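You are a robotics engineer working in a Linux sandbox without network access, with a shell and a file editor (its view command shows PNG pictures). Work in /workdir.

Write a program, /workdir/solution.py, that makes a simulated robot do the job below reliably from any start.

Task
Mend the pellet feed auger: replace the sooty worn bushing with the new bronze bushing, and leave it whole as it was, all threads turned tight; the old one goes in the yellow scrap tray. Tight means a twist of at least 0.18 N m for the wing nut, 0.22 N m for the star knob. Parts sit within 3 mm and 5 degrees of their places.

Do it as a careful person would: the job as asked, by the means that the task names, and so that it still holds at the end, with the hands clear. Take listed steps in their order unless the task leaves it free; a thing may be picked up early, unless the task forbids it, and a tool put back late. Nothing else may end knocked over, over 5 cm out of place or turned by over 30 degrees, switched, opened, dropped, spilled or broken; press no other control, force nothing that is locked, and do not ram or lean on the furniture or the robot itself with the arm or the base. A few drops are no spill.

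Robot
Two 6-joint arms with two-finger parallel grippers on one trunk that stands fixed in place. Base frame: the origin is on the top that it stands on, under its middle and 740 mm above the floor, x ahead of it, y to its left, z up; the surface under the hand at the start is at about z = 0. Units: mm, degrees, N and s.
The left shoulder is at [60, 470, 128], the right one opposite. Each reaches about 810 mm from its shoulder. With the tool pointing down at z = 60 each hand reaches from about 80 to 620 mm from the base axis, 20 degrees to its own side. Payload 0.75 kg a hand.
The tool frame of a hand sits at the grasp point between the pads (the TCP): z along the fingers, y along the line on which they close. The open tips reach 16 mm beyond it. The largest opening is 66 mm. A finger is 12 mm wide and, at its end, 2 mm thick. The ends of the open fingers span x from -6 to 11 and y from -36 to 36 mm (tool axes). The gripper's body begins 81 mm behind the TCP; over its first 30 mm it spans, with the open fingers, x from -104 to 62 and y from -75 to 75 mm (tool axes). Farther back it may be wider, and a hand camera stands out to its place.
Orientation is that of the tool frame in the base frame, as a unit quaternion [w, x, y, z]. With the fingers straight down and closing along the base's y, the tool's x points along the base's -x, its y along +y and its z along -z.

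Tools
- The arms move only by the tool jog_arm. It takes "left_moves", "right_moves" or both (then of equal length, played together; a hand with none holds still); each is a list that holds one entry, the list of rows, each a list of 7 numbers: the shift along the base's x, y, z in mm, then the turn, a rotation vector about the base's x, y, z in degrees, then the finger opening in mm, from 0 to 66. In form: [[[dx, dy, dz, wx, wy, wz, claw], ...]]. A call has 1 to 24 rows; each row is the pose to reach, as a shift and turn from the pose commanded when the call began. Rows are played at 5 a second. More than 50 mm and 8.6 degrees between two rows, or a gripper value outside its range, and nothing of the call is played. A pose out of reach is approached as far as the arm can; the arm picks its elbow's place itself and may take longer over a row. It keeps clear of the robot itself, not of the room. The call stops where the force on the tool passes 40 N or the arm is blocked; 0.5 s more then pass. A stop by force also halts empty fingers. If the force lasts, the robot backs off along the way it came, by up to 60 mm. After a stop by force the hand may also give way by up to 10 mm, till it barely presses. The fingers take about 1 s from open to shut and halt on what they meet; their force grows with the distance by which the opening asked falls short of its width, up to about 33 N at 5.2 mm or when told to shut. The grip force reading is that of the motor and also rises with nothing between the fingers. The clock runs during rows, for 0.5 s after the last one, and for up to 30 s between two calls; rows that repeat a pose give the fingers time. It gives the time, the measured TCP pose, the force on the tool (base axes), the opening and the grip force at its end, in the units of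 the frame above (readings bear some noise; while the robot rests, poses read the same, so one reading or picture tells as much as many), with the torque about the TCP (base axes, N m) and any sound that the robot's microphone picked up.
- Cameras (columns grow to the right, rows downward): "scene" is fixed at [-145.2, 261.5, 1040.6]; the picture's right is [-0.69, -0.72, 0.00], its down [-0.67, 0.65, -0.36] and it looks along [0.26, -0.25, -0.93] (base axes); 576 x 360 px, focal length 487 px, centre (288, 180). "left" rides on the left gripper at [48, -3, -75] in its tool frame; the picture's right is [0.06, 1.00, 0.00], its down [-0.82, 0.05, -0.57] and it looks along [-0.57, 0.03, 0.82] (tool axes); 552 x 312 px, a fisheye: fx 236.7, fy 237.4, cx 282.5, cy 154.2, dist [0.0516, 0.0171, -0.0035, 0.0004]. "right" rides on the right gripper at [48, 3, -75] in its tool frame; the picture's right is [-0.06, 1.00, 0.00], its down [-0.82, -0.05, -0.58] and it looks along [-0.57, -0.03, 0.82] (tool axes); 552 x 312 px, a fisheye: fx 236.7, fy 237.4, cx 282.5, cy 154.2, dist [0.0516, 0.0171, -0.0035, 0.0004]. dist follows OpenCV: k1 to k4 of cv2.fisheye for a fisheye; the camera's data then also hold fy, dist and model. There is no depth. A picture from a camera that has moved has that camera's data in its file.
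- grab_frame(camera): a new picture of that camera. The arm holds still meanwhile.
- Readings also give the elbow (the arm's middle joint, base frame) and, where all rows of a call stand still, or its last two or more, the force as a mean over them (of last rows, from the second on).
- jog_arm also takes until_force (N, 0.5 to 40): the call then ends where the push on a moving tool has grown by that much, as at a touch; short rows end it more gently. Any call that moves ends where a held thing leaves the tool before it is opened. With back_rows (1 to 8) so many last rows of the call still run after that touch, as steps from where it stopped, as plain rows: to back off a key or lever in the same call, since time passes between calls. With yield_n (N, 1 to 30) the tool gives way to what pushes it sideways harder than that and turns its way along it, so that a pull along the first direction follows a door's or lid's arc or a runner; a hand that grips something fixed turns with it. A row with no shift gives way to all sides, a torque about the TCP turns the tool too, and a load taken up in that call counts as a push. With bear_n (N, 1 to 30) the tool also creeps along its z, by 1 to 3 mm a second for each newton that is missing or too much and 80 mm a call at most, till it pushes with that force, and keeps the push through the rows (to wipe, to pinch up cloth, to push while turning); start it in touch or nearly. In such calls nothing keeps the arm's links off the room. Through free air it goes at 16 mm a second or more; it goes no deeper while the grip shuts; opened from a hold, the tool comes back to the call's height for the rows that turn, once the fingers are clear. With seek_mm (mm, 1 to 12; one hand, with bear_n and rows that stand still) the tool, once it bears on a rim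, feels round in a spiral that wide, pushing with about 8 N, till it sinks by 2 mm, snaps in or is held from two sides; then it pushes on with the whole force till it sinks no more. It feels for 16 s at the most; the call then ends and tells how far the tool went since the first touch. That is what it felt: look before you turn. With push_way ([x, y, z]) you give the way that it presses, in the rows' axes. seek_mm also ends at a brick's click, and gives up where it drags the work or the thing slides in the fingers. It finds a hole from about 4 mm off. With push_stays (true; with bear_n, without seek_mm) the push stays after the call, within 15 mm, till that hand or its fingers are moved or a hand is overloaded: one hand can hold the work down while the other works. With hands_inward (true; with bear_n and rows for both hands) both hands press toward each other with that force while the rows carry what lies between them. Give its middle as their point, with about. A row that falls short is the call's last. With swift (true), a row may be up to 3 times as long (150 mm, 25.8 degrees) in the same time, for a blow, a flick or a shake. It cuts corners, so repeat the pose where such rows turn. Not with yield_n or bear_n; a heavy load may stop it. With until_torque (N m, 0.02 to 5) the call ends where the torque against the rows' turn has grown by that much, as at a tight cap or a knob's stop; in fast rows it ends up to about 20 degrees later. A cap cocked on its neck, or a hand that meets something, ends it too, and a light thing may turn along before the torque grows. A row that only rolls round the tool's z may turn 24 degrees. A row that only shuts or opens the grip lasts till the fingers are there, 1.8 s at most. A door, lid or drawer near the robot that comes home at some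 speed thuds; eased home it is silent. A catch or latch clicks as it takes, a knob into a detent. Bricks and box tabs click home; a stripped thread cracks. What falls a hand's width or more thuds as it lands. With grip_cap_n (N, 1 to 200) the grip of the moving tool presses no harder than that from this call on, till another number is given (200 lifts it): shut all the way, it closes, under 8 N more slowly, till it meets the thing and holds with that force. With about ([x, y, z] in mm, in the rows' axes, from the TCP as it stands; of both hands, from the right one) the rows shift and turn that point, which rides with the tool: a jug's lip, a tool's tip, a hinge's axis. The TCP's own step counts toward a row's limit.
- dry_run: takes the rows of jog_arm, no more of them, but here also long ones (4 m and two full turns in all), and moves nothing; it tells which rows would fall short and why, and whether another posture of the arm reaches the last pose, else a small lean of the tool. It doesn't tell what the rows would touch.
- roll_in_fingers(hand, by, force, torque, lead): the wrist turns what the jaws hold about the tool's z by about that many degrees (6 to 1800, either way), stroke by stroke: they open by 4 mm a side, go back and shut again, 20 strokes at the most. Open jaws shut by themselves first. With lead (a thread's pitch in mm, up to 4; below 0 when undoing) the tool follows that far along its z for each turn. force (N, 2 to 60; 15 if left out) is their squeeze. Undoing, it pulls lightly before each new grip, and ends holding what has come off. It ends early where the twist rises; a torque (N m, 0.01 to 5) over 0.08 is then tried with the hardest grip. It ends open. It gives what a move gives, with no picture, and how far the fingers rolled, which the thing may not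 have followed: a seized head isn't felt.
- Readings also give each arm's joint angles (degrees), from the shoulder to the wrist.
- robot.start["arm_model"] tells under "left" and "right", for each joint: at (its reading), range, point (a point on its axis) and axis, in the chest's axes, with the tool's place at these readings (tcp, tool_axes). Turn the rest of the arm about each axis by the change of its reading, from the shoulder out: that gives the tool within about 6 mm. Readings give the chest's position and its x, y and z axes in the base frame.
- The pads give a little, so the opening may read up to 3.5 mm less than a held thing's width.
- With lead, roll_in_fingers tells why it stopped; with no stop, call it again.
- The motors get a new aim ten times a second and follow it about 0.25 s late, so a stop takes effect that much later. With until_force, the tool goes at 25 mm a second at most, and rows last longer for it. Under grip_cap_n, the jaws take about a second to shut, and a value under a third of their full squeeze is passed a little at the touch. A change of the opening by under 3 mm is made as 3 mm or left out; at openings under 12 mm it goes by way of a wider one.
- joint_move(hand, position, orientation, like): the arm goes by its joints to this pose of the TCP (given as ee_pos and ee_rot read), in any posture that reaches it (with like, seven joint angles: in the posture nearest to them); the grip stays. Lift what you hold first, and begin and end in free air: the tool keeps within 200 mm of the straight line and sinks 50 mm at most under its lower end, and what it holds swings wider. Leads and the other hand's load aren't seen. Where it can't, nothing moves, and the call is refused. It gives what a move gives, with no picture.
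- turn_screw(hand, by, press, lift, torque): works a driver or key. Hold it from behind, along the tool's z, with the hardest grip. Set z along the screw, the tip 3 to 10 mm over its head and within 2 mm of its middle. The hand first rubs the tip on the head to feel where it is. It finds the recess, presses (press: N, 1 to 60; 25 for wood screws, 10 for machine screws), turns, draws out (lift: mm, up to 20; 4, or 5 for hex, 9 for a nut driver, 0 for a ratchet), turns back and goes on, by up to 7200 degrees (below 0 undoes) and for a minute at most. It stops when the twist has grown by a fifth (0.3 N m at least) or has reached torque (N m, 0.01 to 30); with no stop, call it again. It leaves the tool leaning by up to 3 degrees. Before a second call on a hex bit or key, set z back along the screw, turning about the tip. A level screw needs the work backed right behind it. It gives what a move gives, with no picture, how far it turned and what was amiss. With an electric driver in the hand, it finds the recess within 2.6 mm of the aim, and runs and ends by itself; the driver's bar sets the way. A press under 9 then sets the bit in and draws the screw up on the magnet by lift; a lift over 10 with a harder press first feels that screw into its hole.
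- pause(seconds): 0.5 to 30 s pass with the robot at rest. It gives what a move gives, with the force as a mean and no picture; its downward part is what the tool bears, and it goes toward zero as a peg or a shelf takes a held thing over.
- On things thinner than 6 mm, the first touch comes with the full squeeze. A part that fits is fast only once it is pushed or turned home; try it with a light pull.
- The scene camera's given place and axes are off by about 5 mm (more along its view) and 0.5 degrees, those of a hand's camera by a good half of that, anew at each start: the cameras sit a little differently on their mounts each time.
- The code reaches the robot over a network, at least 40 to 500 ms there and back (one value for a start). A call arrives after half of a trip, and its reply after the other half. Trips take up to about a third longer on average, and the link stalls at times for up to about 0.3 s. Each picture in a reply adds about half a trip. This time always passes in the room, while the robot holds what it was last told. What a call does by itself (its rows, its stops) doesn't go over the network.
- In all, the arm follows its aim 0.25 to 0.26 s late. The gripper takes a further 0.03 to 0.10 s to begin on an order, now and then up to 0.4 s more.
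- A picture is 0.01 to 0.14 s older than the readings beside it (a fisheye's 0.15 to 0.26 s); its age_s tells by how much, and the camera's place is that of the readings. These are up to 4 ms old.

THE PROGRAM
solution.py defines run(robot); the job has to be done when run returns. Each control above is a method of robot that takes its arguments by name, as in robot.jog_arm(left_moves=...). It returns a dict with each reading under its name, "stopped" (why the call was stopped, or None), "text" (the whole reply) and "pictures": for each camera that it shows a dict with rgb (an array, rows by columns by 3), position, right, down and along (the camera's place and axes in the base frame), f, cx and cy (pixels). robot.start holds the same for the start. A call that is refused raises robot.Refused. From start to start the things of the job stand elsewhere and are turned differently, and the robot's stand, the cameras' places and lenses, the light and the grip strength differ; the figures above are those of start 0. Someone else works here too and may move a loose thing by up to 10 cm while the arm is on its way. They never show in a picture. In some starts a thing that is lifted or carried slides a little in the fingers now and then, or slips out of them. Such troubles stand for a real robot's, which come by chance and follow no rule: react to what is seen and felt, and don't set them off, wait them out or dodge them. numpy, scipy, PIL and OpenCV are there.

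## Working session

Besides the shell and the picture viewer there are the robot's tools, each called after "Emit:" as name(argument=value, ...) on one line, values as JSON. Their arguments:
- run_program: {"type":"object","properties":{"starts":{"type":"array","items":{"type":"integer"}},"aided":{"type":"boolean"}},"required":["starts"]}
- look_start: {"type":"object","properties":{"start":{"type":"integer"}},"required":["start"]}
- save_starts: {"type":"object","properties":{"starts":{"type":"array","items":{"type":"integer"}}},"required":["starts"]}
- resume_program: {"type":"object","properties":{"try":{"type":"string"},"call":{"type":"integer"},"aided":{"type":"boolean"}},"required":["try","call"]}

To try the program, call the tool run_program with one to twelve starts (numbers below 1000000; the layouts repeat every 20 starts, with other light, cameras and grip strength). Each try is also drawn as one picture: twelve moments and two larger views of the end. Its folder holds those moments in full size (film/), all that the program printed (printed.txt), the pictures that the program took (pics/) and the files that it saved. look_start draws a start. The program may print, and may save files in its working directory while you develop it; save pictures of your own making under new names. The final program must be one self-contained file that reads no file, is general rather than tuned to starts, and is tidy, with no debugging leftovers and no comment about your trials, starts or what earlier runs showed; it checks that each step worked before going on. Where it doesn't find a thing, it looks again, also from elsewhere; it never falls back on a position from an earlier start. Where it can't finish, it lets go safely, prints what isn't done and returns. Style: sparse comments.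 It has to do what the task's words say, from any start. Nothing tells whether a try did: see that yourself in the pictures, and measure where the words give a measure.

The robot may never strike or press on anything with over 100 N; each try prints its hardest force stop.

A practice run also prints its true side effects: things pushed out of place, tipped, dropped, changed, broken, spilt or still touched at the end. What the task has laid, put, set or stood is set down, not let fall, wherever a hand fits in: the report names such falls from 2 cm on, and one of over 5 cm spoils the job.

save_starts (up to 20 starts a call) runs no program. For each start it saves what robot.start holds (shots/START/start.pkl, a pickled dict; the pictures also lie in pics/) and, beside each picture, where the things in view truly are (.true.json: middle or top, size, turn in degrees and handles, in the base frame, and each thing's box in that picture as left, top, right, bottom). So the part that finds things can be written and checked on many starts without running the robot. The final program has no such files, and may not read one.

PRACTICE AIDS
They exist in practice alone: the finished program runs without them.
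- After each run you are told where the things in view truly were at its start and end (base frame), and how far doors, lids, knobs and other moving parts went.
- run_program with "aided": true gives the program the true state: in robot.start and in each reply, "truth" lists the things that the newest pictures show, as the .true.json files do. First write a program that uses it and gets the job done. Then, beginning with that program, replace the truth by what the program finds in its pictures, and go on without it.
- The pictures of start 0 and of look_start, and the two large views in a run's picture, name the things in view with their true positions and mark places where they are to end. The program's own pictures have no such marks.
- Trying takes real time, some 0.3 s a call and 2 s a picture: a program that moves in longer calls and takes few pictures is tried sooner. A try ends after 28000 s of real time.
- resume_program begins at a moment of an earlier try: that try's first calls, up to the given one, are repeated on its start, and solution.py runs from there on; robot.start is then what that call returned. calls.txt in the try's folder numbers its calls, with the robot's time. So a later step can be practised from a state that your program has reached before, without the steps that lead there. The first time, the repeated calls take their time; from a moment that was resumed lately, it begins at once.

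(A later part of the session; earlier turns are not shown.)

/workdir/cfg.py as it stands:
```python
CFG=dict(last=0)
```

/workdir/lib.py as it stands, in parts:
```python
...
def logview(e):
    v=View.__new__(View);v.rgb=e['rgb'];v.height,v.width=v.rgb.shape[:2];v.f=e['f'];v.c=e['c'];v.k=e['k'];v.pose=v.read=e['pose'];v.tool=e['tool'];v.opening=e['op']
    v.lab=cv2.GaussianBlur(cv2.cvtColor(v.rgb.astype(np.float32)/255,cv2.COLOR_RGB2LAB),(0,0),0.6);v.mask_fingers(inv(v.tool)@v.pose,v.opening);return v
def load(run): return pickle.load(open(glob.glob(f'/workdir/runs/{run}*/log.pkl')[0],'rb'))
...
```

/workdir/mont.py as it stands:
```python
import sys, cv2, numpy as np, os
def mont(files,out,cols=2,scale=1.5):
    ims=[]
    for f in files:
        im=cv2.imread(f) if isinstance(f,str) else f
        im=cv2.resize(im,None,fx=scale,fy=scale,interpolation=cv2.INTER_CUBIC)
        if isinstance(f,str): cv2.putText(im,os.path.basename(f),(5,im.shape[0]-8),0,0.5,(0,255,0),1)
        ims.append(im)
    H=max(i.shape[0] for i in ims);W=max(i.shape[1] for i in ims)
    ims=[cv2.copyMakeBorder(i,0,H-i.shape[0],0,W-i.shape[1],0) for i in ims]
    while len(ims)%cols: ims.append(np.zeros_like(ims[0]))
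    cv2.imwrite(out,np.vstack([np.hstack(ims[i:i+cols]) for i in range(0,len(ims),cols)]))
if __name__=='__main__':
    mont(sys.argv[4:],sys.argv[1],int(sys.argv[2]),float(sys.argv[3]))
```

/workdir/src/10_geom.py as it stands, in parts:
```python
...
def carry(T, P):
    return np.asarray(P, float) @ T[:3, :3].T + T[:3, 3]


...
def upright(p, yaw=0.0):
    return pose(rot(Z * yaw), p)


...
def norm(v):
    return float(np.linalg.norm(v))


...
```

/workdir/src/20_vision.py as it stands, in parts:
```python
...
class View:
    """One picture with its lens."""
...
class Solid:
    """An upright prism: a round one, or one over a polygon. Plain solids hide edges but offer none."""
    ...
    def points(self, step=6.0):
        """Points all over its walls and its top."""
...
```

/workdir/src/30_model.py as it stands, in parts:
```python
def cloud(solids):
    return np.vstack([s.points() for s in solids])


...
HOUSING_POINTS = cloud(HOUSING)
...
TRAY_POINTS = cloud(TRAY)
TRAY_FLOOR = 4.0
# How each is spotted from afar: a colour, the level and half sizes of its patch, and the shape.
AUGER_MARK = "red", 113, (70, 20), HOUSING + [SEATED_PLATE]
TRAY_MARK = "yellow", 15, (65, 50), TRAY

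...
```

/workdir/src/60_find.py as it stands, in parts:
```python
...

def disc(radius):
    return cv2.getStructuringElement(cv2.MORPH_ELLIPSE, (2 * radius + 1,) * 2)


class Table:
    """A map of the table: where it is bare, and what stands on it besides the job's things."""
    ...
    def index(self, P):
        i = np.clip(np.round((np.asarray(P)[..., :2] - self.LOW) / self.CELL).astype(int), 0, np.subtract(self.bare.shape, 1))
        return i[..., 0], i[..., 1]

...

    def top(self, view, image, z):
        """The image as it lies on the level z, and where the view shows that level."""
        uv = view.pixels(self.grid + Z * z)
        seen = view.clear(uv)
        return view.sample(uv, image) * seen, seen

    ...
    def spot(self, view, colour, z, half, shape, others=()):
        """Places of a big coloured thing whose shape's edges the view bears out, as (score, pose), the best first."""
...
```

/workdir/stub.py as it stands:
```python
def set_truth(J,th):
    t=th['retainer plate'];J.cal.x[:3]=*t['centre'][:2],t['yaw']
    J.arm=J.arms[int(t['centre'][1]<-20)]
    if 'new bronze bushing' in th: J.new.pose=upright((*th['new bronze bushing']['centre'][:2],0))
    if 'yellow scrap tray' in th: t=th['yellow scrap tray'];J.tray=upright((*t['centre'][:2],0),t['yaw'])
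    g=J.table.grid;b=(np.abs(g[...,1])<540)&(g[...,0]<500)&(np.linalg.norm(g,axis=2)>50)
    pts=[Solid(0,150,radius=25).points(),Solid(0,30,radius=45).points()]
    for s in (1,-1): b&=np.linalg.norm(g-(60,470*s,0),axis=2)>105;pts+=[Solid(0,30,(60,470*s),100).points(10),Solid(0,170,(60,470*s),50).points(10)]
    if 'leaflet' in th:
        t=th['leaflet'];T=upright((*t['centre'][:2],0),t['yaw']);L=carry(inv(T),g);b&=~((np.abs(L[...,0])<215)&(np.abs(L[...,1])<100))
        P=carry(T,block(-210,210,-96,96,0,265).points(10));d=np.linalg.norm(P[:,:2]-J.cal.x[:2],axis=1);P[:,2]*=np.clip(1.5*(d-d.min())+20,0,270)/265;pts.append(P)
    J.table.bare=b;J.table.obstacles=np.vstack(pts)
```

Emit:
run_program(starts=[20,21,22,27,30,32,34,36], aided=true)

```text
start 20: the program ran to its end; ended at 49 s after 36 calls; force stops 0; side effects: none; picture: runs/022_start20/film.png
truly, at the start (base frame, mm): new bronze bushing middle [176.0, 203.0, 12.0], turned 128.0 degrees; retainer plate middle [135.0, 60.0, 111.0], turned -90.0 degrees; drive gear middle [135.0, 60.0, 143.0], turned -90.0 degrees; wing nut middle [135.0, 115.0, 126.0], turned -90.0 degrees; wing nut middle [135.0, 5.0, 126.0], turned -90.0 degrees; star knob middle [135.0, 60.0, 164.0], turned -90.0 degrees; yellow scrap tray inside top [130.0, -230.0, 4.0], turned -90.0 degrees; leaflet middle [380.0, 165.0, 133.0], turned -102.0 degrees; yellow scrap tray middle [130.0, -230.0, 13.0], turned -90.0 degrees
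truly, at the end (base frame, mm): new bronze bushing middle [176.0, 203.0, 12.0], turned 128.0 degrees; retainer plate middle [135.0, 60.0, 111.0], turned -90.0 degrees; drive gear middle [135.0, 60.0, 143.0], turned -90.0 degrees; wing nut middle [135.0, 115.0, 126.0], turned -90.0 degrees; wing nut middle [135.0, 5.0, 126.0], turned -90.0 degrees; star knob middle [135.0, 60.0, 164.0], turned -90.0 degrees; yellow scrap tray inside top [130.0, -230.0, 4.0], turned -90.0 degrees; leaflet middle [380.0, 165.0, 133.0], turned -102.0 degrees; enamel mug middle [500.0, 640.0, 40.0], turned 50.0 degrees
20 31s auger True [137.8  60.9  89.7] [ 0.3 -0.2  0.3 -0.8 -1.   1.4] [17.2  6.3  0. ]
35 48s DONE
real 33 s, cpu 6 s

start 21: the program ran to its end; ended at 56 s after 36 calls; force stops 0; side effects: none; picture: runs/022_start21/film.png
truly, at the start (base frame, mm): new bronze bushing middle [286.0, -25.0, 12.0], turned 1.0 degrees; retainer plate middle [115.0, -110.0, 111.0], turned 90.0 degrees; drive gear middle [115.0, -110.0, 143.0], turned 90.0 degrees; wing nut middle [115.0, -165.0, 126.0], turned 90.0 degrees; wing nut middle [115.0, -55.0, 126.0], turned 90.0 degrees; star knob middle [115.0, -110.0, 164.0], turned 90.0 degrees; yellow scrap tray inside top [120.0, 180.0, 4.0], turned 90.0 degrees
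truly, at the end (base frame, mm): new bronze bushing middle [286.0, -25.0, 12.0], turned 1.0 degrees; retainer plate middle [115.0, -110.0, 111.0], turned 90.0 degrees; drive gear middle [115.0, -110.0, 143.0], turned 90.0 degrees; wing nut middle [115.0, -165.0, 126.0], turned 90.0 degrees; wing nut middle [115.0, -55.0, 126.0], turned 90.0 degrees; star knob middle [115.0, -110.0, 164.0], turned 90.0 degrees; yellow scrap tray inside top [120.0, 180.0, 4.0], turned 90.0 degrees
20 33s auger True [ 106.7 -108.5   91. ] [-0.  -0.6  0.2  2.6  0.6  0.6] [-3. -1.  0.]
35 55s DONE
real 37 s, cpu 6 s

start 22: the program ran to its end; ended at 42 s after 33 calls; force stops 0; side effects: none; picture: runs/022_start22/film.png
truly, at the start (base frame, mm): new bronze bushing middle [193.0, -47.0, 12.0], turned 150.0 degrees; retainer plate middle [285.0, 110.0, 111.0], turned -90.0 degrees; drive gear middle [285.0, 110.0, 143.0], turned -90.0 degrees; wing nut middle [285.0, 165.0, 126.0], turned -90.0 degrees; wing nut middle [285.0, 55.0, 126.0], turned -90.0 degrees; star knob middle [285.0, 110.0, 164.0], turned -90.0 degrees; yellow scrap tray inside top [280.0, -180.0, 4.0], turned -90.0 degrees; leaflet middle [576.0, 183.0, 133.0], turned -91.0 degrees; yellow scrap tray middle [280.0, -180.0, 13.0], turned -90.0 degrees
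truly, at the end (base frame, mm): new bronze bushing middle [193.0, -47.0, 12.0], turned 150.0 degrees; retainer plate middle [285.0, 110.0, 111.0], turned -90.0 degrees; drive gear middle [285.0, 110.0, 143.0], turned -90.0 degrees; wing nut middle [285.0, 165.0, 126.0], turned -90.0 degrees; wing nut middle [285.0, 55.0, 126.0], turned -90.0 degrees; star knob middle [285.0, 110.0, 164.0], turned -90.0 degrees; yellow scrap tray inside top [280.0, -180.0, 4.0], turned -90.0 degrees
17 23s auger True [279.8 104.9  88.6] [ 0.  -0.3  0.4  2.4 -0.2  0.7] [-2.9  4.2  0. ]
32 42s DONE
real 29 s, cpu 5 s

start 27: the program ran to its end; ended at 40 s after 33 calls; force stops 0; side effects: none; picture: runs/022_start27/film.png
truly, at the start (base frame, mm): new bronze bushing middle [323.0, -29.0, 12.0], turned -108.0 degrees; retainer plate middle [285.0, 110.0, 111.0], turned -90.0 degrees; drive gear middle [285.0, 110.0, 143.0], turned -90.0 degrees; wing nut middle [285.0, 165.0, 126.0], turned -90.0 degrees; wing nut middle [285.0, 55.0, 126.0], turned -90.0 degrees; star knob middle [285.0, 110.0, 164.0], turned -90.0 degrees; yellow scrap tray inside top [174.0, -91.0, 4.0], turned -33.0 degrees; leaflet middle [500.0, 131.0, 133.0], turned -94.0 degrees
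truly, at the end (base frame, mm): new bronze bushing middle [323.0, -29.0, 12.0], turned -108.0 degrees; retainer plate middle [285.0, 110.0, 111.0], turned -90.0 degrees; drive gear middle [285.0, 110.0, 143.0], turned -90.0 degrees; wing nut middle [285.0, 165.0, 126.0], turned -90.0 degrees; wing nut middle [285.0, 55.0, 126.0], turned -90.0 degrees; star knob middle [285.0, 110.0, 164.0], turned -90.0 degrees; yellow scrap tray inside top [174.0, -91.0, 4.0], turned -33.0 degrees; leaflet middle [500.0, 131.0, 133.0], turned -94.0 degrees
17 22s auger True [287.5 111.6  90.2] [-0.2 -0.   0.  -0.6 -0.2 -3.2] [-9.1 10.2  0. ]
32 40s DONE
real 27 s, cpu 4 s

start 30: the program ran to its end; ended at 53 s after 36 calls; force stops 0; side effects: none; picture: runs/022_start30/film.png
truly, at the start (base frame, mm): new bronze bushing middle [301.0, 160.0, 12.0], turned 121.0 degrees; retainer plate middle [285.0, 10.0, 111.0], turned -90.0 degrees; drive gear middle [285.0, 10.0, 143.0], turned -90.0 degrees; wing nut middle [285.0, 65.0, 126.0], turned -90.0 degrees; wing nut middle [285.0, -45.0, 126.0], turned -90.0 degrees; star knob middle [285.0, 10.0, 164.0], turned -90.0 degrees; yellow scrap tray inside top [144.0, -152.0, 4.0], turned -176.0 degrees; yellow scrap tray middle [144.0, -152.0, 13.0], turned -176.0 degrees; leaflet middle [570.0, -118.0, 133.0], turned -71.0 degrees
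truly, at the end (base frame, mm): new bronze bushing middle [301.0, 160.0, 12.0], turned 121.0 degrees; retainer plate middle [285.0, 10.0, 111.0], turned -90.0 degrees; drive gear middle [285.0, 10.0, 143.0], turned -90.0 degrees; wing nut middle [285.0, 65.0, 126.0], turned -90.0 degrees; wing nut middle [285.0, -45.0, 126.0], turned -90.0 degrees; star knob middle [285.0, 10.0, 164.0], turned -90.0 degrees; yellow scrap tray inside top [144.0, -152.0, 4.0], turned -176.0 degrees
20 33s auger True [293.5  12.5  91. ] [ 0.1 -0.  -0.3 -1.4 -1.2 -1.3] [11.1  2.7  0. ]
35 52s DONE
real 32 s, cpu 5 s

start 32: the program ran to its end; ended at 47 s after 36 calls; force stops 0; side effects: none; picture: runs/022_start32/film.png
truly, at the start (base frame, mm): new bronze bushing middle [141.0, 191.0, 12.0], turned 27.0 degrees; retainer plate middle [135.0, 60.0, 111.0], turned -90.0 degrees; drive gear middle [135.0, 60.0, 143.0], turned -90.0 degrees; wing nut middle [135.0, 115.0, 126.0], turned -90.0 degrees; wing nut middle [135.0, 5.0, 126.0], turned -90.0 degrees; star knob middle [135.0, 60.0, 164.0], turned -90.0 degrees; yellow scrap tray inside top [130.0, -230.0, 4.0], turned -90.0 degrees; leaflet middle [361.0, 177.0, 133.0], turned -96.0 degrees; yellow scrap tray middle [130.0, -230.0, 13.0], turned -90.0 degrees
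truly, at the end (base frame, mm): new bronze bushing middle [141.0, 191.0, 12.0], turned 27.0 degrees; retainer plate middle [135.0, 60.0, 111.0], turned -90.0 degrees; drive gear middle [135.0, 60.0, 143.0], turned -90.0 degrees; wing nut middle [135.0, 115.0, 126.0], turned -90.0 degrees; wing nut middle [135.0, 5.0, 126.0], turned -90.0 degrees; star knob middle [135.0, 60.0, 164.0], turned -90.0 degrees; yellow scrap tray inside top [130.0, -230.0, 4.0], turned -90.0 degrees; leaflet middle [361.0, 177.0, 133.0], turned -96.0 degrees; enamel mug middle [500.0, 640.0, 40.0], turned 50.0 degrees
20 29s auger True [127.2  60.7  91.7] [ 0.2 -1.   0.9 -2.8  2.9 -2.7] [0.5 6.4 0. ]
35 47s DONE
real 31 s, cpu 6 s

start 34: the program ran to its end; ended at 56 s after 34 calls; force stops 0; side effects: none; picture: runs/022_start34/film.png
truly, at the start (base frame, mm): new bronze bushing middle [129.0, 98.0, 12.0], turned -89.0 degrees; retainer plate middle [235.0, 60.0, 111.0], turned -90.0 degrees; drive gear middle [235.0, 60.0, 143.0], turned -90.0 degrees; wing nut middle [235.0, 115.0, 126.0], turned -90.0 degrees; wing nut middle [235.0, 5.0, 126.0], turned -90.0 degrees; star knob middle [235.0, 60.0, 164.0], turned -90.0 degrees; yellow scrap tray inside top [166.0, -105.0, 4.0], turned -121.0 degrees; leaflet middle [434.0, 33.0, 133.0], turned -106.0 degrees; yellow scrap tray middle [166.0, -105.0, 13.0], turned -121.0 degrees
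truly, at the end (base frame, mm): new bronze bushing middle [129.0, 98.0, 12.0], turned -89.0 degrees; retainer plate middle [235.0, 60.0, 111.0], turned -90.0 degrees; drive gear middle [235.0, 60.0, 143.0], turned -90.0 degrees; wing nut middle [235.0, 115.0, 126.0], turned -90.0 degrees; wing nut middle [235.0, 5.0, 126.0], turned -90.0 degrees; star knob middle [235.0, 60.0, 164.0], turned -90.0 degrees; yellow scrap tray inside top [166.0, -105.0, 4.0], turned -121.0 degrees
18 31s auger True [226.6  53.   87. ] [-0.1  0.1  0.   4.1 -0.  -4.7] [-8.4  2.6  0. ]
33 55s DONE
real 33 s, cpu 5 s

start 36: the program ran to its end; ended at 48 s after 33 calls; force stops 0; side effects: none; picture: runs/022_start36/film.png
truly, at the start (base frame, mm): new bronze bushing middle [108.0, -15.0, 12.0], turned 96.0 degrees; retainer plate middle [285.0, 110.0, 111.0], turned -90.0 degrees; drive gear middle [285.0, 110.0, 143.0], turned -90.0 degrees; wing nut middle [285.0, 165.0, 126.0], turned -90.0 degrees; wing nut middle [285.0, 55.0, 126.0], turned -90.0 degrees; star knob middle [285.0, 110.0, 164.0], turned -90.0 degrees; yellow scrap tray inside top [280.0, -180.0, 4.0], turned -90.0 degrees; leaflet middle [474.0, 128.0, 133.0], turned -82.0 degrees; yellow scrap tray middle [280.0, -180.0, 13.0], turned -90.0 degrees
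truly, at the end (base frame, mm): new bronze bushing middle [108.0, -15.0, 12.0], turned 96.0 degrees; retainer plate middle [285.0, 110.0, 111.0], turned -90.0 degrees; drive gear middle [285.0, 110.0, 143.0], turned -90.0 degrees; wing nut middle [285.0, 165.0, 126.0], turned -90.0 degrees; wing nut middle [285.0, 55.0, 126.0], turned -90.0 degrees; star knob middle [285.0, 110.0, 164.0], turned -90.0 degrees; yellow scrap tray inside top [280.0, -180.0, 4.0], turned -90.0 degrees; leaflet middle [474.0, 128.0, 133.0], turned -82.0 degrees; yellow scrap tray middle [280.0, -180.0, 13.0], turned -90.0 degrees
17 27s auger True [291.3 117.7  90. ] [ 0.  -1.8  0.8 -1.4 -1.5  0.1] [7.1 9.5 0. ]
32 47s DONE
real 29 s, cpu 4 s
```

```bash
cd /workdir; cat >> lib.py <<'E'
def anyview(e):
    if e['tool'] is not None: return logview(e)
    v=View.__new__(View);v.rgb=e['rgb'];v.height,v.width=v.rgb.shape[:2];v.f=e['f'];v.c=e['c'];v.k=e['k'];v.pose=v.read=e['pose']
    v.lab=cv2.GaussianBlur(cv2.cvtColor(v.rgb.astype(np.float32)/255,cv2.COLOR_RGB2LAB),(0,0),0.6);v.masked=np.zeros((v.height,v.width),bool);return v
E
cat > t_plain.py <<'E'
from lib import *
def plain(view):
    lab=cv2.GaussianBlur(view.lab,(0,0),0.9)
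    slope=np.hypot(*(np.linalg.norm(cv2.Sobel(lab,cv2.CV_32F,i,1-i)/8,axis=2) for i in (0,1)))
    return (slope<1.6)&(lab[...,0]>30)&(np.linalg.norm(lab[...,1:],axis=2)<30)
ims=[]
for run,idx in (('022_start20',(0,5,7,9)),('022_start32',(0,6,7,8)),('022_start21',(0,6,7,8)),('022_start36',(0,5,6,7))):
    L=load(run)
    for i in idx:
        v=anyview(L[i]);im=v.rgb[:,:,::-1].copy();p=plain(v);im[~p]=im[~p]*0.5+(0,0,127);im[v.masked]//=3;ims.append(im)
mont(ims,'/tmp/a.png',4,0.8)
E
python3 t_plain.py
```

```text
(no output)
```

View /tmp/a.png

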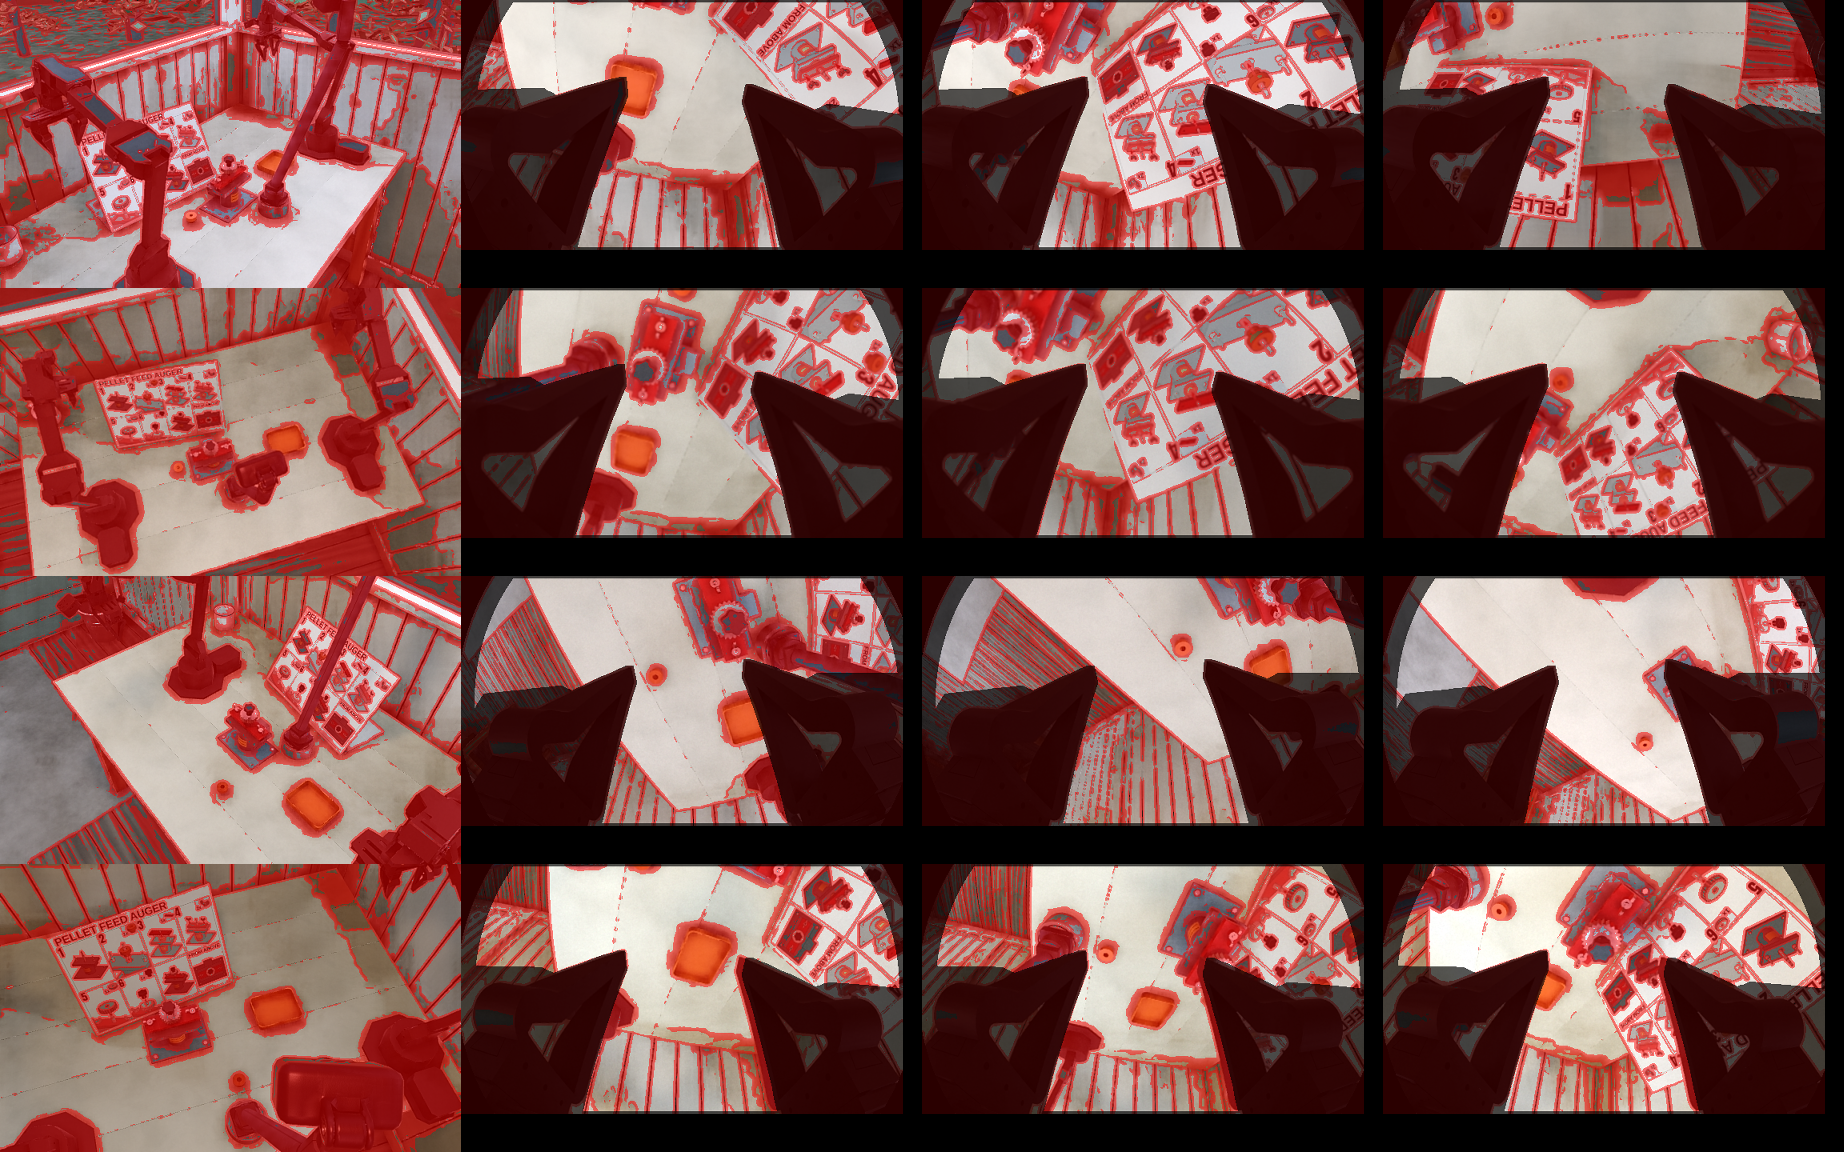

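```bash
cd /workdir; python3 - <<'E'
s=open('src/60_find.py').read()
s=s.replace('''def disc(radius):
    return cv2.getStructuringElement(cv2.MORPH_ELLIPSE, (2 * radius + 1,) * 2)
''','''def morph(mask, operation, radius):
    disc = cv2.getStructuringElement(cv2.MORPH_ELLIPSE, (2 * radius + 1,) * 2)
    return cv2.morphologyEx(mask.astype(np.uint8), operation, disc) > 0


def regions(mask, least):
    count, labels, stats, _ = cv2.connectedComponentsWithStats(mask.astype(np.uint8), connectivity=4)
    return [labels == i for i in range(1, count) if stats[i, cv2.CC_STAT_AREA] >= least]


def busy(view, limit=1.6):
    """Pixels that are on an edge, dark or strongly coloured, as no bare table is."""
    lab = cv2.GaussianBlur(view.lab, (0, 0), 0.9)
    slope = np.hypot(*(np.linalg.norm(cv2.Sobel(lab, cv2.CV_32F, i, 1 - i) / 8, axis=2) for i in (0, 1)))
    return (slope > limit) | (lab[..., 0] < 30) | (np.linalg.norm(lab[..., 1:], axis=2) > 30)


def tabletop(view):
    """Pixels of the wide plain stretches."""
    wide = regions(morph(~busy(view) & ~view.masked, cv2.MORPH_ERODE, 1), 4500)
    return morph(morph(sum(wide, np.zeros_like(view.masked)), cv2.MORPH_DILATE, 3), cv2.MORPH_CLOSE, 1)
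''')
s=s.replace('''    def top(self''','''    def covered(self, points, margin):
        """The cells under these points, with a margin."""
        mask = np.zeros(self.bare.shape, bool)
        mask[self.index(points)] = True
        return morph(morph(mask, cv2.MORPH_CLOSE, 3), cv2.MORPH_DILATE, round(margin / self.CELL))

    def chart(self, views, middle, known):
        """Maps the table from the views; known are points of the things that count apart."""
        bare = sum(self.top(view, tabletop(view).astype(np.float32), 0)[0] > 0.5 for view in views) > 0
        near = np.linalg.norm(self.grid - middle, axis=2) < 220
        self.bare = sum((r for r in regions(morph(bare, cv2.MORPH_OPEN, 3), 300) if (r & near).any()), np.zeros_like(bare))
        rest = ~self.bare & ~self.covered(np.vstack([known, ROBOT_POINTS]), 24)
        things = regions(morph(rest, cv2.MORPH_OPEN, 9), 400)
        self.blocked = sum(things, np.zeros_like(bare))
        self.obstacles = np.vstack([ROBOT_POINTS, *(self.slope(self.grid[::3, ::3][r[::3, ::3]], middle) for r in things)])

    def top(self''')
open('src/60_find.py','w').write(s)
s=open('src/30_model.py').read()
s=s.replace("TRAY_FLOOR = 4.0\n",'''TRAY_FLOOR = 4.0
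ROBOT_POINTS = np.vstack([cloud([Solid(0, 30, radius=45), Solid(0, 150, radius=25)]),
                          *(Solid(0, z, (60, y), r).points(10) for y in (-470, 470) for z, r in ((30, 100), (170, 50)))])
''')
open('src/30_model.py','w').write(s)
E
cat > t_map.py <<'E'
from lib import *
ims=[]
for run in sys.argv[1:]:
    L=load(run);L=L[:[e['tag'] for e in L].index('end')][:10];V=[anyview(e) for e in L];A=L[-1]['auger'];tb=Table()
    th={t['name']:t for e in L for t in e['truth'] or []}
    tr=sorted((f for v in V for f in tb.spot(v,*TRAY_MARK)),key=lambda f:-f[0]);t=th['yellow scrap tray'] if 'yellow scrap tray' in th else None
    print(run,[round(f[0],2) for f in tr[:4]],tr[0][1][:2,3]-(t['centre'][:2] if t else 0)-(A[:2,3]-th['retainer plate']['centre'][:2]))
    tb.chart(V,A[:3,3],np.vstack([carry(A,HOUSING_POINTS),carry(tr[0][1],TRAY_POINTS)]))
    im=np.full(tb.bare.shape+(3,),90,np.uint8);im[tb.bare]=230;im[tb.blocked]=(60,30,30);o=tb.obstacles;im[tb.index(o)]=np.c_[0*o[:,2],255-o[:,2].clip(0,255),o[:,2].clip(0,255)]
    im[tb.index(carry(A,HOUSING_POINTS))]=(255,0,0);im[tb.index(carry(tr[0][1],TRAY_POINTS))]=(0,200,255)
    if 'leaflet' in th:
        t=th['leaflet'];i,j=tb.index(carry(upright((*t['centre'][:2],0),t['yaw']),[(-210,-96,0),(210,-96,0),(210,45,0),(-210,45,0)]));cv2.polylines(im,[np.c_[j,i].astype(np.int32)],True,(255,0,255))
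    ims.append(im[::-1,::-1].copy())
mont(ims,'/tmp/a.png',3,2)
E
python3 t_map.py $(cd runs; ls -d 022*) 020_start0
```

```text
022_start20 [np.float32(0.48), np.float32(0.45), np.float32(0.38), np.float32(0.36)] [-2.3  -5.61]
022_start21 [np.float32(0.56), np.float32(0.48), np.float32(0.46), np.float32(0.31)] [-6.76 -4.08]
022_start22 [np.float32(0.51), np.float32(0.5), np.float32(0.47), np.float32(0.45)] [-2.89 -6.19]
022_start27 [np.float32(0.69), np.float32(0.5), np.float32(0.49), np.float32(0.46)] [  6.85 -10.31]
022_start30 [np.float32(0.69), np.float32(0.51), np.float32(0.44), np.float32(0.26)] [-11.3   -6.19]
022_start32 [np.float32(0.54), np.float32(0.4), np.float32(0.36), np.float32(0.29)] [ 2.92 -7.87]
022_start34 [np.float32(0.72), np.float32(0.5), np.float32(0.44), np.float32(0.42)] [12.03 -1.02]
022_start36 [np.float32(0.6), np.float32(0.59), np.float32(0.58), np.float32(0.49)] [ 4.72 -2.2 ]
020_start0 [np.float32(0.61), np.float32(0.43), np.float32(0.41), np.float32(0.33)] [ 1.07 -3.33]
```

View /tmp/a.png

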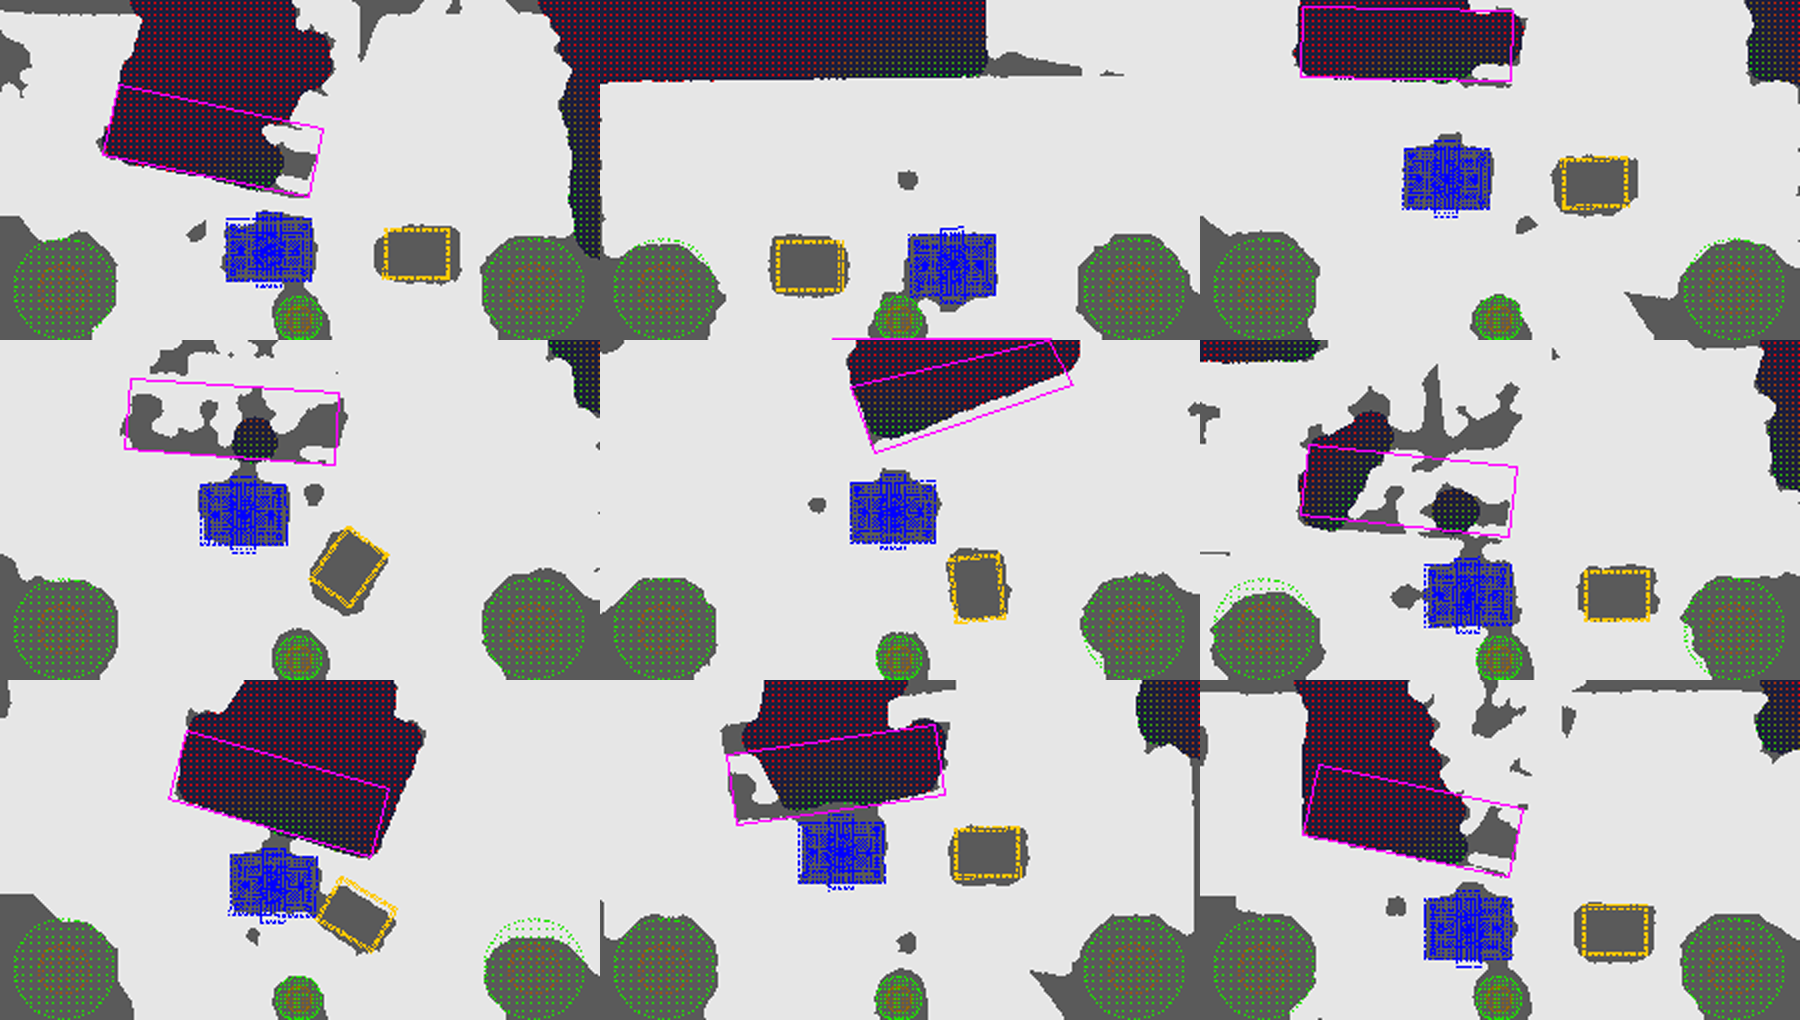

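```bash
cd /workdir; python3 - <<'E'
s=open('src/60_find.py').read()
s=s.replace('''    wide = regions(morph(~busy(view) & ~view.masked, cv2.MORPH_ERODE, 1), 4500)
    return morph(morph(sum(wide, np.zeros_like(view.masked)), cv2.MORPH_DILATE, 3), cv2.MORPH_CLOSE, 1)
''','''    marks = sum(regions(busy(view), 30), view.masked)
    wide = regions(morph(~marks, cv2.MORPH_ERODE, 3 if view.k is None else 9), 2000 if view.k is None else 800)
    return morph(sum(wide, np.zeros_like(marks)), cv2.MORPH_DILATE, 3 if view.k is None else 9)
''')
s=s.replace("        self.bare = sum((r for r in regions(morph(bare, cv2.MORPH_OPEN, 3), 300) if (r & near).any()), np.zeros_like(bare))\n",
"        self.bare = morph(sum((r for r in regions(morph(bare, cv2.MORPH_OPEN, 3), 300) if (r & near).any()), np.zeros_like(bare)), cv2.MORPH_DILATE, 1)\n")
open('src/60_find.py','w').write(s)
E
time python3 t_map.py $(cd runs; ls -d 022*) 020_start0 >/dev/null
```

```text
real	0m30.790s
user	0m30.758s
sys	0m0.334s
```

View /tmp/a.png

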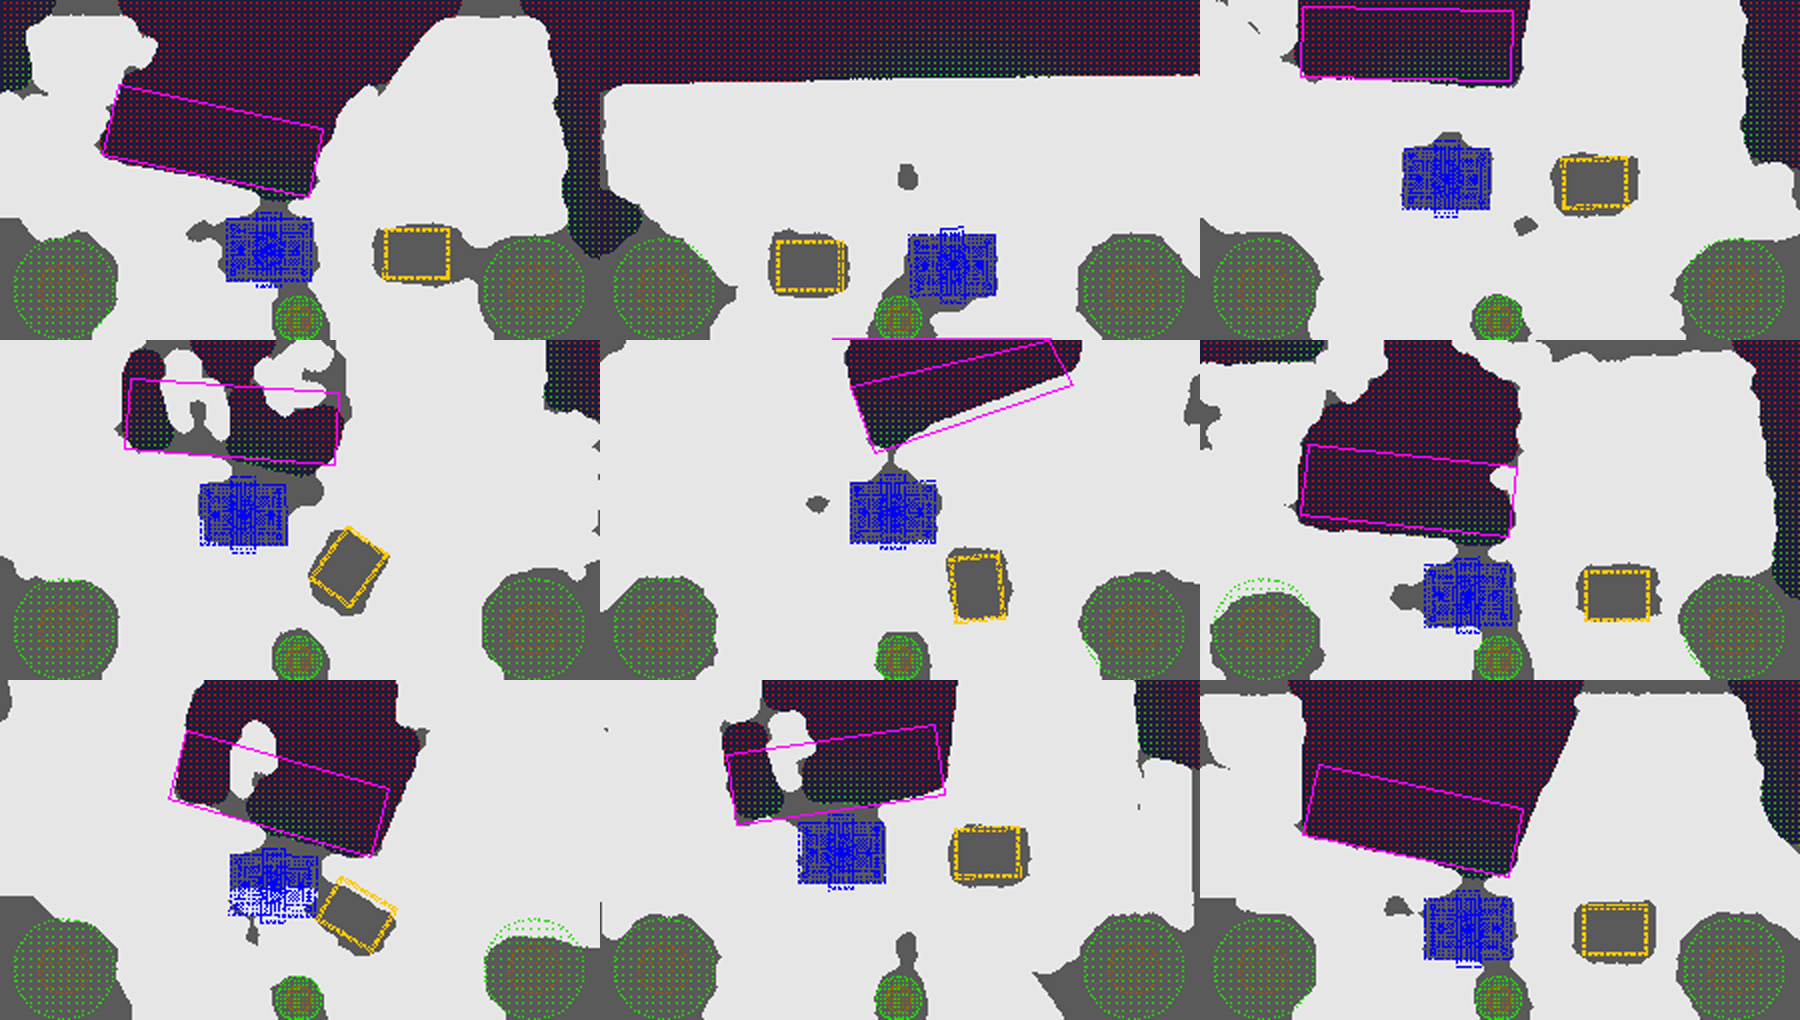

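```bash
cd /workdir; grep -n "" runs/015_start3/calls.txt | sed -n '553,575p' | tr '\n' ';'; echo; grep -n "TRUTH" runs/015_start3/printed.txt | cut -c1-150 | head -3; sed -n '/^def run/,$p' runs/015_start3/solution.py | head -50; ls runs/015_start3 runs/015_start3/pics | head -30 | tr '\n' ' '
```

```text
553:553 676.5 s jog_arm;554:554 677.6 s pause;555:555 677.6 s grab_frame;556:556 679.9 s jog_arm;557:557 680.8 s jog_arm;558:558 681.9 s pause;559:559 681.9 s grab_frame;560:560 682.9 s jog_arm;561:561 683.7 s jog_arm;562:562 684.5 s jog_arm;563:563 685.2 s jog_arm;564:564 686.0 s jog_arm;565:565 686.8 s jog_arm;566:566 687.5 s jog_arm;567:567 688.3 s jog_arm;568:568 689.1 s jog_arm;569:569 690.1 s pause;570:570 690.2 s grab_frame;571:571 692.2 s jog_arm;572:572 694.2 s jog_arm;573:573 696.2 s jog_arm;574:574 697.8 s jog_arm;575:575 699.8 s jog_arm;
20:     TRUTH [([155.0, 340.0, 10.0], -53.0, 0), ([285.0, 56.0, 135.0], 89.0, 0)]
23:     TRUTH [([155.0, 340.0, 10.0], -53.0, 0), ([285.0, 55.0, 134.0], 89.0, 0)]
26:     TRUTH [([155.0, 340.0, 10.0], -53.0, 0), ([285.0, 55.0, 132.0], 90.0, 0)]
def run(robot):
    s=resume(robot,'014_start3/ck_heldplate.pkl');A=s.A;R=s.robot;s.kind='plate'
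    try:
        G=s.cal.auger();s.over(G@upright((0,0,170)))
        for z in (140,130,104): A.move(G@upright((0,0,z))@inv(s.extra),speed=4);s.st('down')
        A.grip(60);A.move(raised(A.tool,100),speed=15);s.extra=None;s.on['plate']=ALL['plate']
        s.pick('nut',(151.5,259.5),-51,-51,19.5,48);s.save('heldnut')
        p=carry(s.cal.auger(),(55,0,0));y0=90
        s.over(upright(p+Z*133,y0),side=.5)
        for z in (129,126,123,120):
            A.move(upright(p+Z*z,y0)@inv(s.extra),speed=3);s.st('down');s.held('down');s.tr('nut')
        z=A.tool[2,3]
        for k in range(18):
            r=A.move(hand_pose(p+Z*(z-1.5),y0-180),turn=-180,spin=20 if k<8 else 7,**({} if k<8 else dict(until_torque=0.15)));s.st('turned %d'%k)
            z=A.tool[2,3]
            if r['stopped']: break
            A.grip(48);A.move(hand_pose(p+Z*z,y0),turn=180,spin=22);s.see('open',fit=False);s.tr('nut');A.grip(0)
        s.save('snug')
        for k in range(8):
            A.send([np.r_[0,0,0,0,0,-1.5*i] for i in (1,2,2,2)]);s.st('more')
        s.see('tight',fit=False);s.tr('nut')
    finally: s.dump()
runs/015_start3: calls.txt ck_heldnut.pkl ck_snug.pkl film film.png log.pkl pics printed.txt solution.py  runs/015_start3/pics: 609_left.json 609_left.png 613_left.json 613_left.png 625_left.json 625_left.png 634_left.json 634_left.png 639_left.json 639_left.png 642_left.json 642_left.png 646_left.json 646_left.png 657_left.json 657_left.png 660_left.json 660_left.png 
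```

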